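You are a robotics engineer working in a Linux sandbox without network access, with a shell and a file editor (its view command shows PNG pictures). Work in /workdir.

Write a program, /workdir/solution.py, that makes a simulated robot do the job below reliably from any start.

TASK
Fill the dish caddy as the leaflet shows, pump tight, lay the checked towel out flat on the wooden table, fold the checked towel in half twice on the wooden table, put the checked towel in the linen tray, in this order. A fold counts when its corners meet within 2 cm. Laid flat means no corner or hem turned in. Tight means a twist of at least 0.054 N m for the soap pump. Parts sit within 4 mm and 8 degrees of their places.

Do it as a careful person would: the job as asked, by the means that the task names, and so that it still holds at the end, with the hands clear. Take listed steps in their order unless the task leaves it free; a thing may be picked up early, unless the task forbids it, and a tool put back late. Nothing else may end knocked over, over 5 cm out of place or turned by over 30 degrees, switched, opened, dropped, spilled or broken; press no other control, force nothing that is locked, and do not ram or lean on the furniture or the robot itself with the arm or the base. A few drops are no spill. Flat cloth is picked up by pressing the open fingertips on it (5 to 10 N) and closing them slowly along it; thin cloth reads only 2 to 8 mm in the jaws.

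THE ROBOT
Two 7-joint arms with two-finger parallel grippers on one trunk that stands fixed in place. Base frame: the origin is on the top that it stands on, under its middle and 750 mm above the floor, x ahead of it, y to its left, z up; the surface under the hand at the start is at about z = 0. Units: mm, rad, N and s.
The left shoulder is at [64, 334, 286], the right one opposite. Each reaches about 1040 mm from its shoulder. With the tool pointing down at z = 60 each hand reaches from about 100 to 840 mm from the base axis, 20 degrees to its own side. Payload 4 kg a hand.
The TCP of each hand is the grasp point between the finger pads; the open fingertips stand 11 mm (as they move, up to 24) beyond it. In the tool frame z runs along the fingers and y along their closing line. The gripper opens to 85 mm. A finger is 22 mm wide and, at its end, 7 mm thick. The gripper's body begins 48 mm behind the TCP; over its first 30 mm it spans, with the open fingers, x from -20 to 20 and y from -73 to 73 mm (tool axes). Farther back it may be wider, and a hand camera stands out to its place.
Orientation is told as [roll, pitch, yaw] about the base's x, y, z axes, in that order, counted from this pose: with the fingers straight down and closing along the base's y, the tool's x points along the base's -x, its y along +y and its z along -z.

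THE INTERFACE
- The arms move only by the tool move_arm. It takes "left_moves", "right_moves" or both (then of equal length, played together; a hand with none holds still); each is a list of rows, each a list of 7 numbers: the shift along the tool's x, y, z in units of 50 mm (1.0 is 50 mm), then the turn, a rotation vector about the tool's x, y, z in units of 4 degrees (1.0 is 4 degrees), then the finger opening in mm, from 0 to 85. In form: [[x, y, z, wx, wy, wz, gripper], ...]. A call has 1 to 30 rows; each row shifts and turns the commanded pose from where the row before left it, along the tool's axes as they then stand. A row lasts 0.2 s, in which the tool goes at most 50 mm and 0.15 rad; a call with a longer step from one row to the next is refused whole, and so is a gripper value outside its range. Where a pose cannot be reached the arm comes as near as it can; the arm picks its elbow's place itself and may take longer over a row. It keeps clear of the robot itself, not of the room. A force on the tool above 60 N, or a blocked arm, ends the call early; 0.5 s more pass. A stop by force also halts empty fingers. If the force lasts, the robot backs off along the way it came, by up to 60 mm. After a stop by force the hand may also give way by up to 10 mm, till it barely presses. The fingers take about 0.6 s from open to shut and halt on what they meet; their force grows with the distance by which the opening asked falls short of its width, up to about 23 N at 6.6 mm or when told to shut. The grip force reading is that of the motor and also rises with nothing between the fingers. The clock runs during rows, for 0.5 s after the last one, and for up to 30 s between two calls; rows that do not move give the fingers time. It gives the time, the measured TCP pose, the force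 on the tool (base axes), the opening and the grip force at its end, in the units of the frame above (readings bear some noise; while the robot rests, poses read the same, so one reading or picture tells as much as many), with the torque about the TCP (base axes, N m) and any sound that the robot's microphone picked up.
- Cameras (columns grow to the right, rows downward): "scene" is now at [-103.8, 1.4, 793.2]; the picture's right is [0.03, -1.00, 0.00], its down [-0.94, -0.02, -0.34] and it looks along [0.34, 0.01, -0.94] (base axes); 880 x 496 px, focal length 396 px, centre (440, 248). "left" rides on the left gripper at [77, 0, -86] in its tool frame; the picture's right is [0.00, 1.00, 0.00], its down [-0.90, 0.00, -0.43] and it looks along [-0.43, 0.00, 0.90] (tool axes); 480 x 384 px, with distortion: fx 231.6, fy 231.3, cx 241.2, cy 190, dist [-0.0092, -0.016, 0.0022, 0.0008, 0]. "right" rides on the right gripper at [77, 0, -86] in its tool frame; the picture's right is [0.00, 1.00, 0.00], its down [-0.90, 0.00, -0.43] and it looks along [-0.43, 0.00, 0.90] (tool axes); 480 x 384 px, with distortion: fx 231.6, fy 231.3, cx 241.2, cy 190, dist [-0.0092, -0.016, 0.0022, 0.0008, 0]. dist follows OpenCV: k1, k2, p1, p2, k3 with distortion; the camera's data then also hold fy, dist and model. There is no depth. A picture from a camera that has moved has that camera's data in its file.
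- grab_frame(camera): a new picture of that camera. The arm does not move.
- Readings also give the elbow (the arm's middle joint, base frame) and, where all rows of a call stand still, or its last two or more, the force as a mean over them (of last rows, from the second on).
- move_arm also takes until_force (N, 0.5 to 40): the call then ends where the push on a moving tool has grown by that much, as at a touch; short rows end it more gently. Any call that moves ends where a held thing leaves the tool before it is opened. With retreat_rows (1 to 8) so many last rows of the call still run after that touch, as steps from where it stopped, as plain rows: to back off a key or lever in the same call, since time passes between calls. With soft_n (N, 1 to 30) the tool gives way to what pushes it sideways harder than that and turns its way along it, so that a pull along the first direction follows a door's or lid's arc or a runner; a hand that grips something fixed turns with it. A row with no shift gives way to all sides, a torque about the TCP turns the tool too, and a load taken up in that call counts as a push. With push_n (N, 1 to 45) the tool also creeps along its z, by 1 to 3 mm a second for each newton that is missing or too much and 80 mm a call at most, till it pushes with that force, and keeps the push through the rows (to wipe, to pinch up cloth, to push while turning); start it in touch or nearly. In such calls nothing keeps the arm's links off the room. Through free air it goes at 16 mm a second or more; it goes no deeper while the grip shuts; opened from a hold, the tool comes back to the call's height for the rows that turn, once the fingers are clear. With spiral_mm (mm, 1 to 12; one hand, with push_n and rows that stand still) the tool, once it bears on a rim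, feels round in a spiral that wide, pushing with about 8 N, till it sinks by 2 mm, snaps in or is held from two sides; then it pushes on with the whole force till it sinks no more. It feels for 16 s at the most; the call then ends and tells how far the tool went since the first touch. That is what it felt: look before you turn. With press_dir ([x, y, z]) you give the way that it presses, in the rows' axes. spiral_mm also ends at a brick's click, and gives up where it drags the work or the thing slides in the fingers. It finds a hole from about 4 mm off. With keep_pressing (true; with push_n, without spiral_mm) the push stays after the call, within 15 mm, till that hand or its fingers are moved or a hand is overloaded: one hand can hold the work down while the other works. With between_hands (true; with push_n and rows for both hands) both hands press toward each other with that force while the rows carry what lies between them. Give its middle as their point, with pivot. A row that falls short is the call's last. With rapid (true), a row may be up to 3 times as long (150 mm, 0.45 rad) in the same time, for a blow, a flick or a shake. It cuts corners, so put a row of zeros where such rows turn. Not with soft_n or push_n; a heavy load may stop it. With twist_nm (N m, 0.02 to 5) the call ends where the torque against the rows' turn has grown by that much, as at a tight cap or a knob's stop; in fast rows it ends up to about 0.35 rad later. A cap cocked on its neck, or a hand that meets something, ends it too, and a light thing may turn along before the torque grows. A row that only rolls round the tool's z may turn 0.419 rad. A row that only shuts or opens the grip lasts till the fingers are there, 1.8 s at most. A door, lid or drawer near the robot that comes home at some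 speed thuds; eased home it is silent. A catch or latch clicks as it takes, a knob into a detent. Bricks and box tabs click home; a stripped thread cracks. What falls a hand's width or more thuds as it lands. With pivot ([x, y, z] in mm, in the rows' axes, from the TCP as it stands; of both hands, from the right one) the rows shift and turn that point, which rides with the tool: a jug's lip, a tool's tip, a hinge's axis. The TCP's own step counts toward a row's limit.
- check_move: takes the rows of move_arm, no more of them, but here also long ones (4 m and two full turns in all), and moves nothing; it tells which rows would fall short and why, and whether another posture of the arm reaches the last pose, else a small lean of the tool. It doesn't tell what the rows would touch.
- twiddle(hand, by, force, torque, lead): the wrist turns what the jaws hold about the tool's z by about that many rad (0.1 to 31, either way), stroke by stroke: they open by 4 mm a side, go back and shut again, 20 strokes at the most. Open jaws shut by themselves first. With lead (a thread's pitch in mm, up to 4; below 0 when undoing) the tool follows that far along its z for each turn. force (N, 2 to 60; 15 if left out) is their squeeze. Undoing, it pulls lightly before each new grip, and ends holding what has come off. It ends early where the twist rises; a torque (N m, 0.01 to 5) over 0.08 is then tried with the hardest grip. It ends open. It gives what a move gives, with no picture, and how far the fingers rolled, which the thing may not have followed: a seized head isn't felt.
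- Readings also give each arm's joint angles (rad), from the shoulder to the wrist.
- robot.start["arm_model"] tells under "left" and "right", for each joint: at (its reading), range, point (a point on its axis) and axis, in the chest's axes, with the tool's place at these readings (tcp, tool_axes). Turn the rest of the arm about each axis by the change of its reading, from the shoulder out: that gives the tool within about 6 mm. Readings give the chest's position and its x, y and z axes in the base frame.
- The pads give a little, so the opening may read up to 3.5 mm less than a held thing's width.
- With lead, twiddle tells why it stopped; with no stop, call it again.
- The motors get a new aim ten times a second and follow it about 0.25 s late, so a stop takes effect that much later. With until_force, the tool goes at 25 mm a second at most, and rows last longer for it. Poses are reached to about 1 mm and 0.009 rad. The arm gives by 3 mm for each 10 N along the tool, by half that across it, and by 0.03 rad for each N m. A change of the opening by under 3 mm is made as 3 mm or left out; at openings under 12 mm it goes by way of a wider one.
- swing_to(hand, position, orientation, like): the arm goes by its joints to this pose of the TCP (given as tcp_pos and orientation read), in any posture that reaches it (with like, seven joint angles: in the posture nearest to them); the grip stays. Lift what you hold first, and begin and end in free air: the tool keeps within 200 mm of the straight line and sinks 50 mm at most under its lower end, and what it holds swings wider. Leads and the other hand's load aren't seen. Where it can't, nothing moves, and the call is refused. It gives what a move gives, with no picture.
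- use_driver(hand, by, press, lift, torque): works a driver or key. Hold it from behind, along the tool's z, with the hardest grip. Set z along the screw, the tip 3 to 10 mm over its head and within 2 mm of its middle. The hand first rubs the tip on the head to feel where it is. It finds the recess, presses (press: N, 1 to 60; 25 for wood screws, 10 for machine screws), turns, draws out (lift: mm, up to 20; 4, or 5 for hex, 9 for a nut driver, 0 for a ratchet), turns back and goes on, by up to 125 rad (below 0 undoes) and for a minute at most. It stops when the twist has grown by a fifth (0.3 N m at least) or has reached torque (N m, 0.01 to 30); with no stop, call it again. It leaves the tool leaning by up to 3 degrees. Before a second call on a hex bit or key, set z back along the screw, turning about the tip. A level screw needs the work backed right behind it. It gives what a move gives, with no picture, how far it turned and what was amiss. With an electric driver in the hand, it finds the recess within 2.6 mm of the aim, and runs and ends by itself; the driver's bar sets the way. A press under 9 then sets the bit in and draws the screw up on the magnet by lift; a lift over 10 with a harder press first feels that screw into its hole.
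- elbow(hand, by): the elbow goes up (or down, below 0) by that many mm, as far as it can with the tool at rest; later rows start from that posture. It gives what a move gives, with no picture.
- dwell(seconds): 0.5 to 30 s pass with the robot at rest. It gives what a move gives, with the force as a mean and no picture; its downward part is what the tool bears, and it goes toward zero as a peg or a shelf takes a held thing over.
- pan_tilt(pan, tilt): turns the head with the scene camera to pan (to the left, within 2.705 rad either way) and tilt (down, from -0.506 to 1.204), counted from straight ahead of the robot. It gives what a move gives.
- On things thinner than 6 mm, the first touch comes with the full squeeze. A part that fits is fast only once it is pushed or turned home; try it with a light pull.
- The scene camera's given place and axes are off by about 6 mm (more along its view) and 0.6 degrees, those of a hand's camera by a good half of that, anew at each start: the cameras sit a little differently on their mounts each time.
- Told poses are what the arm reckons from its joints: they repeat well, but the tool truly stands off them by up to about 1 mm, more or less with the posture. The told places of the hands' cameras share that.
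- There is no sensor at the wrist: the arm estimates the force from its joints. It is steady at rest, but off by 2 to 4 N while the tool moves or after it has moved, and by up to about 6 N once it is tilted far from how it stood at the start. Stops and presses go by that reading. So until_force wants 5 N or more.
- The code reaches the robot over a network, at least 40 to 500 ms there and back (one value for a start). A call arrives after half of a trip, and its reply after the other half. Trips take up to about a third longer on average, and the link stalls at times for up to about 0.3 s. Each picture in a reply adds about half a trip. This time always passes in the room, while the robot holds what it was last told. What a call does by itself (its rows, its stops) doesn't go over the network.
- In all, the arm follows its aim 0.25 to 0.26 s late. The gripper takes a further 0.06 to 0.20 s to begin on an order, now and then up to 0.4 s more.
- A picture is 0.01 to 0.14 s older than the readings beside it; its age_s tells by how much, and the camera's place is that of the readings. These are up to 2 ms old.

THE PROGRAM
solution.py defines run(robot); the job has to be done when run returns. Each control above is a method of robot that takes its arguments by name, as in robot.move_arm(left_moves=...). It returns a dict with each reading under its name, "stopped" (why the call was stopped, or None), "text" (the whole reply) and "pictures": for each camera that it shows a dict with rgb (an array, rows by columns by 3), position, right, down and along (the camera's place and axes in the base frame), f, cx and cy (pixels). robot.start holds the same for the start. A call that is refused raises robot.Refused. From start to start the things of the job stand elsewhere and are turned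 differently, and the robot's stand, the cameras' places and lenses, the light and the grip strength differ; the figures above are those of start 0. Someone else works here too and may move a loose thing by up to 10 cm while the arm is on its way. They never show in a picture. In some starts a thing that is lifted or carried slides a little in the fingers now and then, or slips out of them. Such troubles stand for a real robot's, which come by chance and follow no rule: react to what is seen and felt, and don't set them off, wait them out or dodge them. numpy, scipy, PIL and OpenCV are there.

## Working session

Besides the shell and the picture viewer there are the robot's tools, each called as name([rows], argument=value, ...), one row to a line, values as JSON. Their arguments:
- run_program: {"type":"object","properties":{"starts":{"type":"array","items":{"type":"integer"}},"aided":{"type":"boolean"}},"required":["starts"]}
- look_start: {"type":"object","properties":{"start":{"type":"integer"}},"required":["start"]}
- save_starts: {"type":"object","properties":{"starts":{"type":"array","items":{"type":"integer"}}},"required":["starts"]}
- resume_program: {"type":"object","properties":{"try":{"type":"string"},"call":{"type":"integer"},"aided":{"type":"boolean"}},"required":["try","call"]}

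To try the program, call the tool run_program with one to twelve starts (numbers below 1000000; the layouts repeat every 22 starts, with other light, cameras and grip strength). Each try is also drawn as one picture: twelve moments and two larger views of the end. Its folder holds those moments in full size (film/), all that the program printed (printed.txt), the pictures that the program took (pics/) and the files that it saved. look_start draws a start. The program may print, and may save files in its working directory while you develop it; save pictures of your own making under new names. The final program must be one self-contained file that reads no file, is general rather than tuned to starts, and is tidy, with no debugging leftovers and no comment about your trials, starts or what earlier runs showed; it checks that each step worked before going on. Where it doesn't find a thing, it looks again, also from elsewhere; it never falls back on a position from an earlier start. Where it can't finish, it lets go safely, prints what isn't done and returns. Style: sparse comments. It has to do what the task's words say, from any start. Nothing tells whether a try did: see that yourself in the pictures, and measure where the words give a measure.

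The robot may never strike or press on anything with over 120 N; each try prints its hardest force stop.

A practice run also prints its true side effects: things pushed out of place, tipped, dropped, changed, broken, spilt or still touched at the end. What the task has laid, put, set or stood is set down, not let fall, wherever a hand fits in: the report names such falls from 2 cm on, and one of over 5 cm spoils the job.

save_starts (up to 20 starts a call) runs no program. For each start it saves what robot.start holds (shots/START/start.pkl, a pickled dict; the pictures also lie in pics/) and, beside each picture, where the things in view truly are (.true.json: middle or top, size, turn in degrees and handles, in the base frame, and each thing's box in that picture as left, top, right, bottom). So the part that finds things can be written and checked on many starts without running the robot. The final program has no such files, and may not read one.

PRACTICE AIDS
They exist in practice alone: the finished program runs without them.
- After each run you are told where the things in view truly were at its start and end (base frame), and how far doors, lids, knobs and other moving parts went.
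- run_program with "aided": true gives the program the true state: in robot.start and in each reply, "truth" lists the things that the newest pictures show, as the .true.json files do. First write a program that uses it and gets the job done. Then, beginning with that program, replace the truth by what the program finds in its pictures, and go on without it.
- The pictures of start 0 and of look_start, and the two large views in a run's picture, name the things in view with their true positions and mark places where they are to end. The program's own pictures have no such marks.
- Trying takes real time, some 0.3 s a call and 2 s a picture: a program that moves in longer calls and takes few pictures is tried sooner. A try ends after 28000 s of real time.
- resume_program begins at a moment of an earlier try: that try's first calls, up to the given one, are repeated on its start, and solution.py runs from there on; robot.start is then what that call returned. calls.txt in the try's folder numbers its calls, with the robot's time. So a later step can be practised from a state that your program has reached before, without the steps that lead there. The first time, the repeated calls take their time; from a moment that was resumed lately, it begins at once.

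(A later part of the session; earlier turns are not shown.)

```bash
cd /workdir/dev; cat caddy.py
```

```text
# ---------------------------------------------------------------- filling the caddy

SURE = 0.36
TRIES = 8
THREAD, PITCH, TWIST = 4 * math.pi, 3.0, 0.078
OVERVIEW = [((170, 30, 30), 1.57, 330, -0.2), ((160, 0, 30), 2.3, 330, 0.1), ((180, 0, 30), 3.14, 300, 0.2),
            ((160, 0, 30), 4.71, 330, 0.3)]
CLOSE_UP = [((0, 0, 30), 3.14, 210, 0.1), ((0, 0, 30), 1.9, 230, 0.1)]


class Caddy:
    """Finds the caddy and its parts and puts them together with the right hand."""

    def __init__(self, rig):
        self.rig, self.hand, self.arm = rig, "right", rig.arm["right"]
        self.station = self.caddy = self.post = None
        self.things, self.done, self.failed, self.opening = {}, [], [], OPEN

    def others(self, part):
        return [*(Thing(shape, self.station.p, self.station.R) for shape in (SURROUNDINGS, BOARD)), self.caddy,
                *(thing for name, thing in self.things.items() if name != part.name)]

    def screens(self, part):
        return self.others(part)[1:]

    def track_caddy(self, views, spread, extra=()):
        screens = [self.things[name] for name in self.things if name in self.done] + list(extra)
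        caddy = refine(self.caddy, views, screens, (spread, spread, 0.01, 0.01, 0.01, 10 * spread))
        if caddy.score > SURE * 0.8:
            self.caddy = caddy

    def views(self, looks, shift=(0, 0, 0)):
        views = []
        for target, yaw, distance, slant in looks:
            for lean in (0, -0.25, 0.25):
                p, R = eye(self.station.world(vec(*target) + shift), yaw, distance, slant + lean)
                if self.arm.solve(p, R)[1] > 0.07 and hand_room(p, R, [OPEN], self.others(CUP)) > 12:
                    self.rig.fly({self.hand: (p, R)}, 160)
                    views.append(self.rig.look(self.hand))
                    break
        return views

    def find_station(self):
        """Finds the board, then fits it and the hand camera's true mount to a round of pictures."""
        rig = self.rig
        for y, yaw in ((-520, 1.57), (-560, 2.8), (-350, 2.4), (-680, 1.3)):
            rig.fly({self.hand: eye(vec(390, y, 0), yaw, 420, -0.1)}, 300)
            view = rig.look(self.hand)
            guesses = Evidence([view], (120, y - 220), (560, y + 220), STATION.tones, 4, 76).guesses(
                STATION, [(np.eye(3), turns(360, 5), [0])], 3)
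            self.station = max((refine(g, [view], spread=(15, 15, 0.01, 0.01, 0.01, 80)) for g in guesses),
                               key=lambda t: t.score)
            if self.station.score < 0.25:
                continue
            self.caddy = Thing(CADDY, self.station.p, self.station.R)
            guess, views = self.station, self.views(OVERVIEW + CLOSE_UP)

            def place(x):
                rig.offset[self.hand] = x[6:]
                for v in views:
                    v.mount(x[6:])
                return guess.nudged(x)

            self.station = settle(place, (15, 15, 0.01, 0.01, 0.01, 40, 3, 3, 4, 6, 6, 6), views,
                                  reaches=(16, 12, 8, 6, 4, 3, 2, 1.5))
            if self.station.score > SURE:
                self.caddy, self.post = (Thing(shape, self.station.p, self.station.R) for shape in (CADDY, POST))
                self.track_caddy(views, 3)
                return views[:len(OVERVIEW)]
        raise Failed("the caddy was not found")

    def search(self, part, evidence, views):
        screens = self.screens(part)
        found = [refine(guess, views, screens) for guess in evidence.guesses(part.shape, part.rests, 8)]
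        if part is PUMP:
            best = max(found, key=lambda t: t.score)
            found += [refine(Thing(part.shape, best.p, best.R @ rz(a)), views, screens) for a in turns(360, 45)]
        if part.name in self.things:
            found.append(refine(self.things[part.name], views, screens))
        free = [t for t in found if room(t.world(np.vstack(part.shape.cores)), screens) > -2 or self.seated(part, t)]
        best = max(free, key=lambda t: t.score, default=None)
        if best and part in (SPONGE, FLASK):
            face = max((*best.R.T, *-best.R.T), key=lambda way: way[2])
            level = refine(Thing(part.shape, best.p, rot(np.cross(face, UP)) @ best.R), views, screens, (4, 4, 4, 1, 1, 60))
            return level if face[2] > 0.98 and level.score > best.score - 0.05 else best
        return best

    def survey(self, views=None):
        """Finds every part that is not yet in the caddy, looking farther afield for those that are missing."""
        wanted = [part for part in (FLASK, SPONGE, PUMP, CUP, BRUSH) if part.name not in self.done]
        if views is None:
            views = self.views(OVERVIEW[:1])
            if all(p.name in self.things and refine(self.things[p.name], views, self.screens(p),
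                                                    (1, 1, 1, 20, 20, 20)).score > SURE for p in wanted):
                return
            views += self.views(OVERVIEW[1:])
        for shift in ((0, 0, 0), (-110, 0, 0), (30, 190, 0), (0, -150, 0), (60, 0, 0), (-60, 330, 0)):
            if any(shift):
                views = self.views(OVERVIEW, shift)
            middle = self.station.world(vec(165, 10, 0) + shift)
            evidence = Evidence(views, middle - (190, 240, 0), middle + (190, 240, 0),
                                {tone for part in wanted for tone in part.shape.tones}, top=150)
            for part in list(wanted):
                thing = self.search(part, evidence, views)
                self.things.pop(part.name, None)
                if thing and thing.score > SURE:
                    self.things[part.name] = thing
                    wanted.remove(part)
            if not wanted:
                return
        if any(part is self.next_part() for part in wanted):
            raise Failed(f"the {self.next_part().name} was not found")

    def next_part(self):
        return next(part for part in PARTS if part.name not in self.done)

    def seat(self, part):
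        base = self.post if part is PARKED_PUMP else self.caddy
        p = base.world(part.seat)
        if part is PUMP and FLASK.name in self.things:
            p = at_height(self.things[FLASK.name].world(48 * UP), p[2])
        return Thing(part.shape, p, base.R)

    def seated(self, part, thing):
        seat = self.seat(part)
        off = thing.p - seat.p
        tilt = min(thing.tilt(), math.pi - thing.tilt()) if part is SPONGE else thing.tilt()
        if part.name == PUMP.name:
            return norm(off[:2]) < 5 and -18 < off[2] < 8 and tilt < 0.2
        return norm(off[:2]) < 3.2 and abs(off[2]) < 4.5 and tilt < 0.1

    def align(self, part, held):
        """One picture shows both the held part and its seat. Returns the part's pose in the tool's frame."""
        rig = self.rig
        if not self.holding():
            raise Slipped(f"the {part.name} has left the fingers")
        tool, view = Thing(None, *rig.pose(self.hand)), rig.look(self.hand)
        fits = [settle(lambda x: guess.nudged(x).on(tool), (1.5, 0.7, 1.5, 15, 15, 25), [view], self.screens(part),
                       (6, 4, 3, 2, 1.5))
                for guess in (held.nudged(np.r_[-sag * UP @ tool.R, 0, turn, 0])
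                              for sag, turn in ((0, 0), (4, 0), (8, 0), (12, 0), (0, 70), (0, -70), (0, 150), (0, -150)))]
        best = max(fits, key=lambda t: t.score + 0.08 * (t is fits[0]))
        if best.score < 0.25:
            return held
        if part is PUMP:
            self.things[FLASK.name] = refine(self.things[FLASK.name], [view], [self.caddy, best], (1, 1, 0.3, 3, 3, 10))
        elif part is PARKED_PUMP:
            self.post = refine(self.post, [view], [best], (0.8, 0.8, 0.3, 0.1, 0.1, 0.1))
        else:
            self.track_caddy([view], 0.8, [best])
        return best.within(tool)

    def holding(self):
        asked, squeeze = self.rig.grip[self.hand], self.rig.now[self.hand + "_grip_force"]
        return self.rig.width(self.hand) > asked + 1.5 or (asked > 5 and squeeze > 2)

    def shut(self, opening, width):
        """Closes the fingers slowly on something of this width."""
        rig, firm = self.rig, max(min(width - 12, 0.66 * width), 0)
        widths = [*np.arange(opening - 4, max(width - 8, 0), -4), firm]
        with contextlib.suppress(Slipped):
            rig.trace({self.hand: [rig.pose(self.hand)] * len(widths)}, widths)
        for rows in (3, 1):
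            with contextlib.suppress(Slipped):
                rig.trace({self.hand: [rig.pose(self.hand)] * rows}, [firm] * rows)

    def take(self, part, start, grasp, opening):
        """Looks once more from close by, and grips. Returns the part's pose in the tool's frame."""
        rig, hand = self.rig, self.hand
        R = start.R @ grasp.R
        rig.fly({hand: (start.world(grasp.p) - 70 * R[:, 2], R)}, 160)
        start = refine(start, [rig.look(hand)], self.screens(part), (6, 6, 1.2, 25, 25, 100))
        if start.score < SURE * 0.85:
            raise Failed(f"the {part.name} is not where it was")
        p, R = start.world(grasp.p), start.R @ grasp.R
        self.opening = min(opening, OPEN)
        rig.set_grip([hand], self.opening)
        rig.move({hand: (p - 38 * R[:, 2], R)})
        if rig.move({hand: (p, R)}, step=10, until_force=11) and norm(rig.pos(hand) - p) > 3.5:
            raise Failed(f"the fingers met something on the way to the {part.name}")
        self.shut(self.opening, grasp.width)
        if not self.holding() or rig.width(hand) > grasp.width + 4:
            raise Failed(f"the {part.name} is not between the fingers")
        held = Thing(part.shape, start.p, start.R).within(Thing(None, *rig.pose(hand)))
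        return held.nudged(vec(0, -held.world(grasp.p @ UP * UP)[1], 0, 0, 0, 0))

    def tool_for(self, held, end, above=0.0):
        R = end.R @ held.R.T
        return end.p + above * UP - R @ held.p, R

    def carry(self, part, held, goal):
        """To the goal, no higher than the things on the way ask for."""
        rig, start = self.rig, self.rig.pose(self.hand)
        cloud = np.vstack([hand_cloud(round(rig.width(self.hand)))[::3], held.world(held.shape.point[::3])])
        laps = rig.route(self.hand, goal)[1]
        for height in range(int(start[0][2]) + 20, 260, 15):
            ends = [(at_height(p, max(p[2], height)), R) for p, R in (start, goal)]
            if all(room(p + cloud @ R.T, self.others(part)) > 11 for p, R in blend(*ends, np.linspace(0, 1, 30), laps)[0]):
                break
        rig.fly({self.hand: goal}, height)

    def lower(self, held, end, to=-3, rims=(), force=6):
        """Straight down, gently where it may touch. Returns how far above the end the held thing stopped."""
        p, R = self.tool_for(held, end)
        heights = [self.rig.pos(self.hand)[2] - p[2]]
        while heights[-1] > to:
            slow = any(-3 < heights[-1] - rim < 8 for rim in (0, *rims))
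            heights.append(max(heights[-1] - (2 if slow else 5), to))
        self.rig.trace({self.hand: [(p + h * UP, R) for h in heights]}, until_force=force)
        return self.rig.pos(self.hand)[2] - p[2]

    def insert(self, part, held, turn):
        """Past each rim in turn: by eye at first, then by feel. Returns whether the part went in, and how it is held."""
        rig, hand = self.rig, self.hand

        def end(across=0.0, along=0.0, swing=0.0):
            seat = self.seat(part)
            jaws = unit(at_height(seat.R @ turn @ held.R[1], 0))
            return Thing(part.shape, seat.p + along * jaws + across * np.cross(jaws, UP), rot(swing * jaws) @ seat.R @ turn)

        self.carry(part, held, self.tool_for(held, end(), part.rims[0] + 16))
        held = self.align(part, held)
        for rim, to in zip(part.rims, [r + 6 for r in part.rims[1:]] + [-3]):
            for attempt, grope in enumerate(part.gropes):
                if attempt == 0 or (not any(grope) and part is not PARKED_PUMP):
                    rig.move({hand: self.tool_for(held, end(), rim + 4)}, step=12)
                    held = self.align(part, held)
                p, R = self.tool_for(held, end(*grope), rim + 3)
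                if hand_room(p - (rim + 3) * UP, R, [round(rig.width(hand))], self.others(part)) < -3:
                    return False, held
                rig.move({hand: (p, R)}, step=12)
                short = self.lower(held, end(*grope), to, [rim])
                if max(to, 0) + 3.5 < short < rim - 6:
                    short = self.lower(held, end(*grope), to, force=12)
                if short < max(to, 0) + 3.5:
                    break
            else:
                return False, held
        return True, held

    def let_go(self, width):
        rig, hand = self.rig, self.hand
        rig.trace({hand: [rig.pose(hand)] * 4}, [min(width + more, OPEN) for more in (0, 5, 10, 10)])
        rig.shift([hand], -55 * rig.axes(hand)[:, 2], step=20)
        rig.set_grip([hand], OPEN)

    def move_part(self, part):
        """One pick and place: into the seat, or to a spot with more room. Returns which it was."""
        (start, grasp, opening, end), direct = plan_part(
            self.arm, part, self.things[part.name], self.seat(part), self.station, self.others(part), self.failed)
        self.failed.append(start.R @ grasp.R)
        taken, placed = self.take(part, start, grasp, opening), False
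        try:
            if direct:
                placed, held = self.insert(part, taken, self.seat(part).R.T @ end.R)
        except Slipped:
            raise
        except Failed as why:
            print(f"{part.name}: {why}")
        if not placed:
            held, end = taken, start if direct else end
            self.carry(part, held, self.tool_for(held, end, 18))
            self.lower(held, end, -3)
        self.things[part.name] = held.on(Thing(None, *self.rig.pose(self.hand)))
        self.let_go(grasp.width)
        if placed or not direct:
            self.failed = []
        return placed

    def inspect(self, part):
        """Whether the part sits in its place, by two close looks."""
        target = self.station.own(self.seat(part).p)
        views = self.views([(target, yaw, 215, slant) for yaw, slant in ((3.14, 0.25), (1.7, 0.1))])
        self.track_caddy(views, 5, [self.things[part.name]])
        guesses = [self.things[part.name]]
        if part.name == PUMP.name:
            guesses = [Thing(STANDING_PUMP, guesses[0].p, rz(a)) for a in turns(360, 12)]
        thing = self.things[part.name] = max((refine(guess, views, self.screens(part), (4, 4, 4, 50, 50, 120))
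                                              for guess in guesses), key=lambda t: t.score)
        return thing.score > SURE * 0.8 and self.seated(part, thing)

    def screw(self):
        """Turns the pump down by its collar, the nozzle between the fingers, till it is tight."""
        rig, hand, pump = self.rig, self.hand, self.things[PUMP.name]
        lowest = heading(pump.p - self.arm.point[0]) + 0.3
        yaw = lowest + 5.7 - (lowest + 5.7 - heading(pump.R[:, 0])) % math.pi
        rig.fly({hand: (pump.p + 75 * UP, down(yaw))}, 190)
        if rig.move({hand: (pump.p + 17.5 * UP, down(yaw))}, step=12, until_force=11):
            raise Failed("the fingers met something on the way to the collar")
        turned, tight = 0.0, False
        while not tight and turned < THREAD + 4:
            stroke = float(np.clip(THREAD - 0.5 - turned, 0.15, 1))
            if yaw - stroke < lowest + 0.2:
                rig.set_grip([hand], OPEN)
                yaw += math.pi
                rig.move({hand: (at_height(pump.p, rig.pos(hand)[2]), down(yaw))})
            tight = "twist" in (rig.call("twiddle", hand=hand, by=stroke, lead=PITCH, torque=TWIST) or "")
            rig.grip[hand] = rig.width(hand)
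            if not 26 < rig.width(hand) < 55:
                raise Failed("the collar was not between the fingers")
            turned += rig.now["fingers rolled"]
            yaw += wrap(heading(-rig.axes(hand)[:, 0]) - yaw)
        if tight:
            self.shut(45, 30)
            rig.trace({hand: [(rig.pos(hand), down(yaw - a)) for a in (0.03, 0.06, 0.085, 0.085)]})
        self.things[PUMP.name] = Thing(pump.shape, rig.pos(hand) - 17.5 * UP, pump.R)
        rig.set_grip([hand], OPEN)
        rig.shift([hand], 60 * UP)
        return tight and self.inspect(PUMP) and self.things[PUMP.name].p[2] < self.seat(PUMP).p[2] - 3

    def back_off(self):
        rig, hand = self.rig, self.hand
        rig.set_grip([hand], min(max(rig.width(hand), self.opening), OPEN))
        if rig.pos(hand)[2] < 150:
            rig.shift([hand], -50 * rig.axes(hand)[:, 2], step=20, until_force=30)
        rig.set_grip([hand], OPEN)

    def put(self, part):
        """One attempt at a part. Returns whether it then sits in its place."""
        def there(stage):
            return part.name in self.things and self.seated(stage, self.things[part.name]) and self.inspect(stage)

        if not there(part):
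            if not (part is PUMP and there(PARKED_PUMP)):
                self.survey()
                if part is PUMP and self.things[part.name].tilt() > 0.3:
                    if not (self.move_part(PARKED_PUMP) and there(PARKED_PUMP)):
                        return False
            if not ((self.seated(part, self.things[part.name]) or self.move_part(part)) and self.inspect(part)):
                return False
        return part is not PUMP or self.screw()

    def fill(self):
        self.survey(self.find_station())
        for part in PARTS:
            for _ in range(TRIES):
                try:
                    if self.put(part):
                        self.done.append(part.name)
                        self.failed = []
                        break
                except Failed as why:
                    print(f"{part.name}: {why}")
                    self.back_off()
            else:
                raise Failed(f"the {part.name} could not be put in its place")
```

```bash
cd /workdir/dev; cat cloth.py
```

```text
# ---------------------------------------------------------------- seeing the towel

LENGTH, BREADTH, CHECK = 492.0, 328.0, 33.0
SIZES = (LENGTH, BREADTH), (BREADTH, LENGTH / 2), (LENGTH / 2, BREADTH / 2)
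DIAGONAL = math.hypot(LENGTH, BREADTH)


def tints(rgb, blur=0.8):
    """Log ratios that don't depend on brightness: green over red, and red over blue."""
    log = np.log(cv2.GaussianBlur(rgb.astype(np.float32), (0, 0), blur) + 8)
    return log[..., 1] - log[..., 0], log[..., 0] - log[..., 2]


def largest(mask):
    n, labels, stats, _ = cv2.connectedComponentsWithStats(mask.astype(np.uint8))
    return labels == 1 + np.argmax(stats[1:, cv2.CC_STAT_AREA]) if n > 1 else mask.astype(bool)


class Plan:
    """A picture laid onto a level plane: rows run along x, columns along y."""

    def __init__(self, view, low, high, res, z):
        self.low, self.high, self.res, self.z = vec(*low[:2]), high, res, z
        self.points = level_grid(low, high, res, z)
        uv = view.project(self.points).astype(np.float32)
        self.rgb = cv2.remap(view.rgb, uv[..., 0], uv[..., 1], cv2.INTER_LINEAR)
        self.seen = view.sees(self.points)

    def sample(self, image, P):
        index = (np.asarray(P)[..., :2] - self.low) / self.res
        return ndimage.map_coordinates(image.astype(np.float32), np.moveaxis(index, -1, 0), order=1)

    def outline(self, mask):
        contours = cv2.findContours(mask.astype(np.uint8), cv2.RETR_EXTERNAL, cv2.CHAIN_APPROX_NONE)[0]
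        c = max(contours, key=len)[:, 0]
        return self.points[c[:, 1], c[:, 0]]


class Corner:
    """A place to pinch: a tip, the way into the cloth and, at a true corner, its two hems."""

    def __init__(self, point, inward, hems=None, score=0.0):
        self.point, self.inward, self.hems, self.score = point, unit(inward), hems, score


def fit_line(points):
    middle = points.mean(0)
    _, s, vt = np.linalg.svd(points - middle, full_matrices=False)
    return middle, vt[0], s[1] / math.sqrt(len(points))


def crossing(p, d, q, e):
    return p + d * np.linalg.lstsq(np.c_[d, -e], q - p, rcond=None)[0][0]


def sides(ring):
    return np.linalg.norm(ring - np.roll(ring, -1, 0), axis=1)


class Cloth(Plan):
    """The towel as it lies on the table."""

    def __init__(self, view, low, high, res=1.5, z=2.0):
        super().__init__(view, low, high, res, z)
        self.green, warm = tints(self.rgb)
        least = 0.3
        for _ in range(2):
            green = cv2.morphologyEx(((self.green > least) & self.seen).astype(np.uint8), cv2.MORPH_OPEN, disc(1))
            body = self.body = largest(cv2.morphologyEx(green, cv2.MORPH_CLOSE, disc(14 / res)))
            if body.sum() * res ** 2 < 1500:
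                raise Failed("the towel is not in sight")
            least = min(np.percentile(self.green[body], 8) + 0.13, 0.3)
        away = ndimage.distance_transform_edt(~body) * res
        white = np.percentile(warm[body & self.seen], 90)
        wood = warm[(away > 14) & (away < 60) & self.seen & (warm > white + 0.15)]
        limit = white + 0.45 * ((np.median(wood) if wood.size else white + 0.6) - white)
        mask = (((warm < limit) | (green > 0)) & (away < 15) & self.seen).astype(np.uint8)
        mask = cv2.morphologyEx(cv2.morphologyEx(mask, cv2.MORPH_CLOSE, disc(2)), cv2.MORPH_OPEN, disc(2))
        self.mask = ndimage.binary_fill_holes(largest(mask))
        self.area = self.mask.sum() * res ** 2
        self.edge = self.outline(self.mask)
        self.centre = self.points[self.mask].mean(0)
        self.corners = self.find_corners()

    def weave(self, point, a, b, size=62):
        """How well the checks run along a and b, undisturbed, in the square at point (0 to 1)."""
        t = np.arange(4, size, 2.0)
        P = point + t[:, None, None] * a + t[None, :, None] * b
        if self.sample(self.seen, P).mean() < 0.9:
            return 0.0
        patch = self.sample(self.green, P)
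        patch = (patch - patch.mean()) / (np.linalg.norm(patch - patch.mean()) + 1e-6)
        period, phase = (g.reshape(-1, 1) for g in np.meshgrid(CHECK * vec(0.9, 1, 1.1, 1.2), np.arange(0, 1, 0.05)))
        stripes = np.clip((np.abs((t / period - phase) % 1 - 0.5) - 0.15) * 8 + 0.5, 0, 1)
        along_a, along_b = (stripes[np.argmax(stripes @ (m - m.mean()) / stripes.std(1))]
                            for m in (patch.mean(1), patch.mean(0)))
        model = np.outer(along_a, along_b)
        return float(np.sum(patch * model) / (np.linalg.norm(model - model.mean()) + 1e-6))

    def uncovered(self, a, b, across):
        """How much of the strip beside the line from a to b shows checks that run along that line (up to 1)."""
        gx, gy = np.gradient(self.green)
        fourfold = (gx * gx + gy * gy) * np.exp(4j * (np.arctan2(gy, gx) - heading(b - a))) * self.mask
        strip = a + np.linspace(0.05, 0.85, 200)[:, None, None] * (b - a) + np.arange(14, 54, 2)[:, None] * across
        aligned, total = (self.sample(image, strip).reshape(8, -1).sum(1) for image in (fourfold.real, abs(fourfold)))
        return float(np.mean(aligned / (total + 1e-6)))

    def tips(self, span=30):
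        """Indices of the outline's sharpest outward points."""
        k = int(span / self.res / 1.15)
        chord = (np.roll(self.edge, k, 0) + np.roll(self.edge, -k, 0)) / 2
        sharp = np.linalg.norm(chord - self.edge, axis=1) * (self.sample(self.mask, chord) > 0.5)
        peaks = (sharp == ndimage.maximum_filter1d(sharp, 2 * k, mode="wrap")) & (sharp > 0.35 * span)
        return np.flatnonzero(peaks)

    def find_corners(self):
        """The towel's own corners that lie flat and free: square, straight and true to the weave."""
        found, steps = [], np.arange(1, int(70 / self.res))
        clear = cv2.erode(self.seen.astype(np.uint8), disc(3), borderValue=0)
        for i in self.tips():
            tip, lines = self.edge[i], []
            for way in (1, -1):
                side = self.edge[(i + way * steps) % len(self.edge)]
                r = np.linalg.norm(side - tip, axis=1)
                side = side[(r > 7) & (r < 52)]
                if len(side) > 12 and r.max() > 48 and self.sample(clear, side).mean() > 0.9:
                    middle, d, rms = fit_line(side)
                    lines.append((middle, d * np.sign(d @ (middle - tip)), rms))
            if len(lines) < 2:
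                continue
            (p, a, rms_a), (q, b, rms_b) = lines
            point = crossing(p, a, q, b)
            if max(rms_a, rms_b) < 2.2 and abs(a @ b) < 0.34 and norm(point - tip) < 9:
                score = self.weave(point, a, b)
                if score > 0.68 and all(norm(point - c.point) > 20 for c in found):
                    found.append(Corner(point, a + b, (a, b), score))
        return found

    def tip_at(self, point):
        around = self.points[self.mask & (np.linalg.norm(self.points - point, axis=-1) < 45)]
        return Corner(point, around.mean(0) - point)

    def extremity(self, way):
        return self.tip_at(self.edge[np.argmax(self.edge @ way)])

    def farthest(self, point):
        return self.edge[np.argmax(np.linalg.norm(self.edge - point, axis=1))]

    def footing(self, point, yaw, margin):
        """The nearest place at which both fingertips come down so far inside the outline."""
        inside = ndimage.distance_transform_edt(self.mask) * self.res
        near, across = point + level_grid((-42, -42), (43, 43), 3, 0).reshape(-1, 3), 22 * flat(yaw + math.pi / 2)
        depth = np.minimum(self.sample(inside, near + across), self.sample(inside, near - across))
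        return near[np.argmax(7 * np.minimum(depth, margin) - np.linalg.norm(near - point, axis=1))]

    def corner_near(self, point, reach):
        near = [c for c in self.corners if norm(c.point - point) < reach]
        return min(near, key=lambda c: norm(c.point - point), default=None)

    def long_hems(self):
        """Pairs of places between which a long hem seems to lie uncovered, the likeliest first."""
        tips = [self.tip_at(point) for point in self.edge[self.tips()] if not self.corner_near(point, 20)]
        pairs = [*itertools.combinations(self.corners + tips, 2),
                 *((corner, self.hem_from(corner, k)) for corner in self.corners for k in (0, 1))]
        found = []
        for a, b in pairs:
            span = b.point - a.point
            true = [max(hem @ unit(way) for hem in c.hems) for c, way in ((a, span), (b, -span)) if c.hems]
            if (350 if true else 400) < norm(span) < LENGTH + 20 and min(true, default=1) > 0.93:
                shown = max(self.uncovered(a.point, b.point, np.cross(unit(span), side * UP)) for side in (1, -1))
                if shown > 0.33:
                    found.append((shown + 0.3 * len(true) + norm(span) / LENGTH, a, b))
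        return [pair for _, *pair in sorted(found, key=lambda f: -f[0])]

    def hem_from(self, corner, k):
        """A place near the far end of the straight piece of outline that leaves a corner along one of its hems."""
        way, across = corner.hems[k], corner.hems[1 - k]
        start = np.argmin(np.linalg.norm(self.edge - corner.point, axis=1))
        walk = np.roll(self.edge, -start, 0) - corner.point
        walk = walk if walk[20] @ way > walk[-20] @ way else walk[::-1]
        end = 30
        while end < len(walk) // 2:
            middle, d, _ = fit_line(walk[:end])
            if np.abs(np.cross(walk[:end + 5] - middle, d)[:, 2]).max() > 7:
                break
            end += 5
        return Corner(corner.point + walk[end - 1] - 20 * way + 15 * across, across - way)

    def bounds(self, edge):
        """The least rectangle round an outline, as a ring of corners that begins with a long side."""
        ring = [at_height(p, self.z) for p in cv2.boxPoints(cv2.minAreaRect(edge[:, :2].astype(np.float32)))]
        return np.roll(ring, int(norm(ring[0] - ring[1]) < norm(ring[1] - ring[2])), 0)

    def rectangle(self, size, less, more, stray):
        """The ring of corners if the towel lies as a rectangle of this size, give or take so much."""
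        ring, lines = self.bounds(self.edge), []
        if np.abs(sides(ring)[:2] - size).max() > 70:
            return None
        for a, b in zip(ring, np.roll(ring, -1, 0)):
            along, off = (self.edge - a) @ unit(b - a), np.abs(np.cross(self.edge - a, unit(b - a))[:, 2])
            side = self.edge[(np.abs(along / norm(b - a) - 0.5) < 0.4) & (off < 45)]
            lines.append(fit_line(side if len(side) > 20 else np.array([a, b]))[:2])
        ring = np.array([crossing(*lines[i - 1], *lines[i]) for i in range(4)])
        polygon, excess = ring[:, :2].astype(np.float32), sides(ring) - np.tile(size, 2)
        off = [abs(cv2.pointPolygonTest(polygon, (float(x), float(y)), True)) for x, y, _ in self.edge[::2]]
        note('rect', size, excess, 'stray %.1f'%np.percentile(off, 98))
        fits = np.all((excess > -np.tile(less, 2)) & (excess < np.tile(more, 2)))
        return ring if fits and np.percentile(off, 98) < stray else None

    def reaches(self, ring):
        """How far the cloth reaches toward each corner of a ring, and whether it ends bluntly there."""
        tips, blunt = [], []
        for i, p in enumerate(ring):
            a, b = unit(p - ring[i - 1]), unit(p - ring[(i + 1) % 4])
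            tip = self.edge[np.argmax(self.edge @ (a + b))]
            near = self.edge[np.linalg.norm(self.edge - tip, axis=1) < 28] - tip
            missing = np.linalg.norm(near - a * max(near @ a) - b * max(near @ b), axis=1).min()
            tips.append(tip + 2.5 * (a + b))
            blunt.append(missing > (11 if self.corner_near(tip, 12) else 8.5))
        return np.array(tips), np.array(blunt)

    def lies_folded_in(self, tray):
        edge = self.outline(self.body)
        excess = sides(self.bounds(edge))[:2] - SIZES[2]
        note('in tray', np.abs(tray.own(edge)).max(0), excess)
        return np.all(np.abs(tray.own(edge)[:, :2]) < (160, 124)) and excess.min() > -30 and excess.max() < 19

    def has_moved(self, view):
        """Whether a newer picture shows green where there was none."""
        green = tints(Plan(view, self.low, self.high, self.res, self.z).rgb)[0] > 0.3
        before = cv2.dilate((self.green > 0.2).astype(np.uint8), disc(2)) > 0
        note('moved? %.3f'%(np.sum(green & ~before)/(green.sum()+1)))
        return np.sum(green & ~before) > 0.08 * green.sum() + 150
```

```bash
cd /workdir/dev; sed -n 1,330p towel.py
```

```text
# ---------------------------------------------------------------- the tray

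TRAY = Shape([(np.vstack([lathe((18, 0), (18, 28), middle=c, sides=24) for c in frame((274, 194), (0, 0, 0))]), "plain")],
             spacing=8, cores=[np.array([vec(146, 106, 0) * flat(a) / np.abs(flat(a)).max() + 24 * UP
                                         for a in turns(360, 10)])])
RIM = vec(0, -113, 32)
LEVEL = (15, 15, 0.01, 0.01, 0.01, 80)


def reaching(arm, p, yaw, free=0.0):
    """Tool axes for a point: fingers down, leaning no more than it takes, toward yaw + free if that will do."""
    out = heading(p - arm.point[0])
    leans = sorted(np.arange(-0.7, 1.3, 0.05), key=abs)
    for way, lean in [(yaw + free, a) for a in leans if abs(a) < 0.42] + [(out, a) for a in leans]:
        q, margin = arm.solve(p, down(way, lean) @ rz(way - out - math.pi))
        if margin > 0.06 and q[3] > 0.55:
            return down(way, lean) @ rz(way - yaw)
    raise Failed("a place is out of reach")


class Tray:
    """Finds the linen tray and slides it by its rim with the left hand."""

    def __init__(self, rig):
        self.rig, self.home, self.seen = rig, None, None

    def find(self):
        """Returns the scene picture that shows the tray."""
        rig = self.rig
        for y in (None, -60, 300):
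            if y:
                rig.fly({"left": (vec(520, y, 330), reaching(rig.arm["left"], vec(520, y, 330), -2.5))}, 250)
            view = rig.look("scene")
            guesses = Evidence([view], (60, -350), (620, 560), TRAY.tones, 5, 32).guesses(
                TRAY, [(np.eye(3), turns(180, 4) - math.pi / 2, [0])], 3)
            self.seen = max((refine(guess, [view], spread=LEVEL) for guess in guesses), key=lambda t: t.score)
            if self.seen.score > SURE:
                return view
        raise Failed("the linen tray was not found")

    def true_scene_camera(self):
        """Measures the tray with the right hand's camera, and corrects the scene camera's mount by it."""
        rig, view, views = self.rig, self.find(), []
        for yaw, slant in ((1.5, 0.3), (2.1, 0.4)):
            rig.fly({"right": eye(self.seen.p, yaw, 370, slant)}, 200)
            views.append(rig.look("right"))
        true = settle(self.seen.nudged, LEVEL, views, reaches=(16, 12, 8, 6, 4, 3, 2, 1.5))

        def place(x):
            rig.offset["scene"] = x
            view.mount(x)
            return true

        if true.score < SURE or settle(place, (6, 6, 8, 10, 10, 10), [view], reaches=(12, 9, 6, 4, 3, 2, 1.5)).score < SURE:
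            rig.offset["scene"] = np.zeros(6)
            raise Failed("the linen tray is not where it was")

    def stands_at(self, goal):
        return norm(self.seen.p - goal.p) < 14 and norm(rotvec(self.seen.R.T @ goal.R)) < 0.1

    def from_rim(self, point):
        return abs(np.max(np.abs(self.seen.own(point)[:2]) - (153, 113)))

    def is_hindered(self, cloth, goal):
        """Whether the towel lies on the tray or in its way."""
        way = blend((self.seen.p, self.seen.R), (goal.p, goal.R), np.linspace(0, 1, 6))[0]
        return room(cloth.edge + 10 * UP, [Thing(TRAY, *pose) for pose in way]) < -5

    def slide(self, goal):
        rig, hand = self.rig, "left"
        start, end = ((t.world(RIM), down(heading(-t.R[:, 0]))) for t in (self.seen, goal))
        rig.grip[hand] = 28.0
        rig.fly({hand: (start[0] + 45 * UP, start[1])}, 130)
        try:
            if rig.move({hand: start}, step=12, until_force=10):
                raise Failed("the fingers met something on the way to the tray's rim")
            rig.trace({hand: [start] * 5}, [20, 12, 0, 0, 0])
            if not 2 < rig.width(hand) < 7:
                raise Failed("the tray's rim is not between the fingers")
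            self.home = self.home or self.seen
            rig.move({hand: (end[0] + 2 * UP, end[1])}, step=20, ease=True)
        finally:
            let_go(rig, [hand], 24)


# ---------------------------------------------------------------- holding cloth

SIDE = {"left": 1, "right": -1}
ABREAST = math.pi / 2
TIPS = 24.0
INSET, SWEEP = 24.0, 30.0
ROUNDS = 110
FLANK, OVERHANG = 7.0, {1: 18.0, 2: 28.0}
PATH = (-150, 150), (-60, 128), (-12, 80), (20, 40), (34, 24)
SKEW = 0.03
STAGES = "laying the towel flat", "its first fold", "its second fold", "putting it in the tray"
FIRST_FOLD = [(-45, -155, 270, 90), (70, -180, 270, 90), (70, -180, 175, 90), (-80, -180, 180, 90), (-160, -150, 195, 60),
              (-200, -75, 200, 30), (-200, 5, 200, 0), (-200, 55, 175, 0), (-200, 160, 32, 0), (-200, 185, 11, 0)]
EXCESS = (16, 16), (20, 10), (15, 19)
Spot = collections.namedtuple("Spot", "point yaw inward", defaults=[np.zeros(3)])


def fingertips(arm, tip, yaw, free=0.0):
    """The pose that puts the shut fingertips at a point."""
    R = reaching(arm, tip + TIPS * UP, yaw, free)
    return tip - TIPS * R[:, 2], R


def wrist_room(arm, stops):
    """How far the wrist stays from the end of its turn through these (point, yaw)."""
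    angles = np.array([yaw - heading(p - arm.point[0]) for p, yaw in stops])
    angles += angles[0] % (2 * math.pi) - angles[0]
    return min(angles.min(), 2 * math.pi - angles.max(), 0.45)


class Hold:
    """One hand or both that take the towel by their spots and carry it as one."""

    def __init__(self, rig, spots, ahead=()):
        self.rig, self.spots, self.free = rig, spots, 0.0
        self.bearing = heading(spots["left"].point - spots["right"].point) if len(spots) == 2 else 0.0
        self.measure([spot.point for spot in spots.values()])

        def merit(twist):
            facing = sum(math.cos(twist[hand]) * SIDE[hand] > 0.5 for hand in spots)
            room = [wrist_room(rig.arm[hand], [(self.place(hand, centre, bearing), twist[hand] + bearing)
                                               for centre, bearing in [(self.centre, self.bearing), *ahead]])
                    for hand in spots]
            return sum(room) - 0.1 * facing - 10 * (facing == 2 and self.half < 135)

        self.twist = max(({hand: spots[hand].yaw - self.bearing + flip for hand, flip in zip(spots, flips)}
                          for flips in itertools.product((0, math.pi), repeat=len(spots))), key=merit)

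    def measure(self, points=None):
        points = points or [self.rig.pos(hand) + TIPS * self.rig.axes(hand)[:, 2] for hand in self.spots]
        self.centre, self.half = np.mean(points, axis=0), norm((points[0] - points[-1])[:2]) / 2

    def place(self, hand, centre, bearing):
        return centre + SIDE[hand] * self.half * flat(bearing)

    def poses(self, centre, bearing):
        return {hand: fingertips(self.rig.arm[hand], self.place(hand, centre, bearing), self.twist[hand] + bearing,
                                 self.free) for hand in self.spots}

    def over_spots(self, z):
        return {hand: fingertips(self.rig.arm[hand], at_height(spot.point, z), self.twist[hand] + self.bearing)
                for hand, spot in self.spots.items()}

    def stroke(self, widths, shifts, push):
        """Shuts or opens the fingers on the table; at a hem the hand goes along, so that the inner finger rests."""
        rig = self.rig
        rig.trace({hand: [(rig.pos(hand) + spot.inward * shift, rig.axes(hand)) for shift in shifts]
                   for hand, spot in self.spots.items()}, widths, push_n=push)

    def press(self, opening, push, z=6):
        self.rig.move(self.over_spots(z), step=25)
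        self.stroke([opening] * 6, [0] * 6, push)

    def pinch(self, opening, push):
        """Presses the open fingertips on the cloth and closes them along it."""
        rig = self.rig
        self.press(opening, push)
        widths = [*np.linspace(opening, 0, round(opening / 7.5) + 1)[1:], 0, 0, 0, 0]
        try:
            self.stroke(widths, [0.45 * (opening - width) for width in [opening, opening, *widths[:-2]]], push)
        except Slipped:
            self.stroke([8, 4, 0, 0, 0, 0], [0] * 6, push)
        self.measure()
        self.try_lift(at_height(self.centre, 28), 16)

    def try_lift(self, point, widest):
        """Lifts a little, and puts the cloth back unless all the fingers hold it."""
        rig, start = self.rig, self.centre
        with contextlib.suppress(Slipped):
            self.carry([point], step=11)
        if not all(1 < rig.width(hand) < widest for hand in self.spots):
            note('  MISS', [rig.width(h) for h in self.spots])
            with contextlib.suppress(Slipped):
                self.carry([start + 6 * UP], step=12)
            let_go(rig, self.spots)
            raise Failed("the fingers missed the cloth")

    def slide(self, centre, bearing, push):
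        """Presses on the cloth and takes it along over the table."""
        rig, turn = self.rig, bearing - self.bearing
        n = math.ceil((norm((centre - self.centre)[:2]) + abs(turn) * self.half) / 5)
        rig.trace({hand: [(rig.pos(hand) + at_height(self.place(hand, self.centre + t * (centre - self.centre),
                                                                self.bearing + t * turn) - spot.point, 0),
                           rz(t * turn) @ rig.axes(hand)) for t in np.arange(1, n + 1) / n]
                   for hand, spot in self.spots.items()}, push_n=push)

    def scoop(self, flank):
        """Takes all layers of an edge that stands out over the table: the outer fingers lift it from below."""
        rig, flanks = self.rig, dict.fromkeys(self.spots, flank)

        def pose(hand, out, z, tilt, width=OPEN):
            R = rot([0, tilt, 0]) @ down(self.twist[hand] + self.bearing)
            pad = vec(flanks[hand] + out, self.spots[hand].point[1], z)
            return pad - width / 2 * vec(math.cos(tilt), 0, -math.sin(tilt)) - tip_length(width) * R[:, 2], R

        def go(*place, step):
            rig.move({hand: pose(hand, *place) for hand in self.spots}, step=step)

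        go(40, 45, 0.3, step=30)
        go(28, -28, 0.4, step=20)
        go(10, -30, 0.6, step=8)
        for hand in self.spots:
            if not rig.move({hand: pose(hand, -12, -30, 0.6)}, step=2, until_force=5):
                raise Failed("the table's edge was not felt")
            flanks[hand] += (rig.pos(hand) - pose(hand, 0, -30, 0.6)[0])[0]
        note('flanks', flanks)
        go(3, -30, 0.6, step=5)
        go(3, 4, 0.45, step=5)
        widths = [*np.linspace(OPEN, 0, 12)[1:], 0, 0, 0]
        rig.trace({hand: [pose(hand, 3, 4, 0.45, w) for w in [OPEN, *widths[:-1]]] for hand in self.spots}, widths)
        for tilt in (0.15, 0.6, 0.0):
            # The loop of a crease can prop the jaws open; gripped at another slant, it lies down.
            propped = [hand for hand in self.spots if rig.width(hand) > 8]
            if propped:
                note('propped', [rig.width(h) for h in HANDS])
                rig.trace({hand: [pose(hand, 3, 6, slant, 0) for slant in [0.45, *np.linspace(0.45, tilt, 4), *[tilt] * 4,
                                                                           *np.linspace(tilt, 0.45, 4)]]
                           for hand in propped}, [18] * 6 + [0] * 7)
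        note('scooped', [rig.width(h) for h in HANDS])
        if not all(1 < rig.width(hand) < 9 for hand in self.spots):
            with contextlib.suppress(Slipped):
                rig.trace({hand: [pose(hand, 3, 4, 0.45, w) for w in (0, 10, 30, 50, 70, OPEN)] for hand in self.spots},
                          [15, 35, 55, 70, OPEN, OPEN])
            rig.grip.update(dict.fromkeys(self.spots, OPEN))
            go(40, 4, 0.45, step=10)
            raise Failed("the fingers did not close on the cloth")
        self.measure()
        self.half -= 1.5
        self.free = math.pi / 2
        self.try_lift(self.centre + (-20, 0, 40), 9)

    def carry(self, points, bearing=None, step=35):
        """Takes the middle between the fingertips through these points. A turn is made on the way to the first."""
        rig, bearing = self.rig, self.bearing if bearing is None else bearing
        paths = {hand: [rig.pose(hand)] for hand in self.spots}
        for centre in points:
            goals, turn = self.poses(centre, bearing), bearing - self.bearing
            angle = max(blend(paths[hand][-1], goal, [])[1] for hand, goal in goals.items())
            n = math.ceil(max((norm(centre - self.centre) + abs(turn) * self.half) / step, angle / 0.09, 1))
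            for hand, goal in goals.items():
                fractions = np.arange(1, n + 1) / n
                for t, (p, R) in zip(fractions, blend(paths[hand][-1], goal, fractions)[0]):
                    bulge = flat(self.bearing + t * turn) - (1 - t) * flat(self.bearing) - t * flat(bearing)
                    paths[hand].append((p + SIDE[hand] * self.half * bulge, R))
            self.centre, self.bearing = centre, bearing
        stopped = rig.trace({hand: path[1:] for hand, path in paths.items()})
        if stopped or any(norm(rig.pos(hand) - path[-1][0]) > 15 for hand, path in paths.items()):
            raise Failed(stopped or "a hand fell short of its goal")

    def stretch(self):
        """Moves the hands apart till the cloth between them is taut."""
        self.half = DIAGONAL / 2 - 20
        self.rig.move(self.poses(self.centre, self.bearing), step=4, until_force=6)
        self.measure()
        self.half -= 5

    def wipe_off(self, way):
        """Lets go while moving on, so that the edge which stands in the fingers falls forward."""
        rig = self.rig
        with contextlib.suppress(Slipped):
            rig.trace({hand: [(rig.pos(hand) + shift * way, rig.axes(hand)) for shift in (0, 0, 5, 10, 15, 20, 30, 40, 50)]
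                       for hand in self.spots}, [13, 20, 30, 40, 40, 40, 40, 40, 40])
        let_go(rig, self.spots)

    def smooth_out(self):
        """Lets go while pressing, so that the outer fingers stroke the pinched corners flat."""
        self.stroke([0] * 4, [0] * 4, 8)
        with contextlib.suppress(Slipped):
            self.stroke([*np.linspace(13, 56, 7), 56, 56], -np.linspace(0, SWEEP, 9), 8)
        let_go(self.rig, self.spots, 56)


def let_go(rig, hands, opening=40):
    with contextlib.suppress(Slipped):
        if any(rig.grip[hand] < opening for hand in hands):
            rig.trace({hand: [rig.pose(hand)] * 4 for hand in hands}, [15, opening, opening, opening])
    rig.grip.update({hand: opening for hand in hands})
    lift_off(rig, hands)


def lift_off(rig, hands):
    with contextlib.suppress(Slipped):
        rig.shift([hand for hand in hands if rig.pos(hand)[2] < 200], 70 * UP, step=25)


# ---------------------------------------------------------------- the towel's steps

class Towel:
    """Lays the towel out, folds it twice and puts it in the tray."""

    def __init__(self, rig, middle):
        self.rig, self.middle, self.tray = rig, middle, Tray(rig)
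        self.aside = Thing(TRAY, (385, middle + 415, 0))
        self.brink = self.last = self.folds = self.led = None
        self.touches = self.hangs = self.misses = 0
        self.landed = False
        self.random = np.random.default_rng(0)

    def park(self, hands=HANDS):
        goals = {hand: (vec(460, self.middle + SIDE[hand] * 470, 290), down(-SIDE[hand] * 1.57)) for hand in hands}
        with contextlib.suppress(Short):
            self.rig.fly(goals, 150)
        for hand, (p, R) in goals.items():
            if self.rig.is_twisted(hand) or norm(self.rig.pos(hand) - p) > 50:
                self.rig.swing(hand, p, R)

    def see(self, view=None):
        return Cloth(view or self.rig.look("scene"), (100, self.middle - 390), (self.brink + 60, self.middle + 400))

    def find_brink(self):
        """Where the table ends, far from the robot."""
        self.park()
        plan = Plan(self.rig.look("scene"), (450, self.middle - 250), (700, self.middle + 250), 2, 0)
        fall = np.diff(cv2.GaussianBlur(plan.rgb, (0, 0), 1).mean(2), axis=0)
        self.brink = float(plan.points[np.argmin(np.median(fall, axis=1)), 0, 0]) - 6

    def can_pinch(self, hand, point):
        return (190 < norm(at_height(point - self.rig.arm[hand].point[0], 0)) < 710 and norm(point[:2]) > 130 and
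                point[0] < self.brink - 6 and point[1] > self.middle - 375 and self.tray.from_rim(point) > 36)

    def hover(self, cloth, spots, ahead, opening):
        """Brings the hands over their spots, and makes sure that the towel still lies as it was seen."""
        rig, hold = self.rig, Hold(self.rig, spots, ahead)
```

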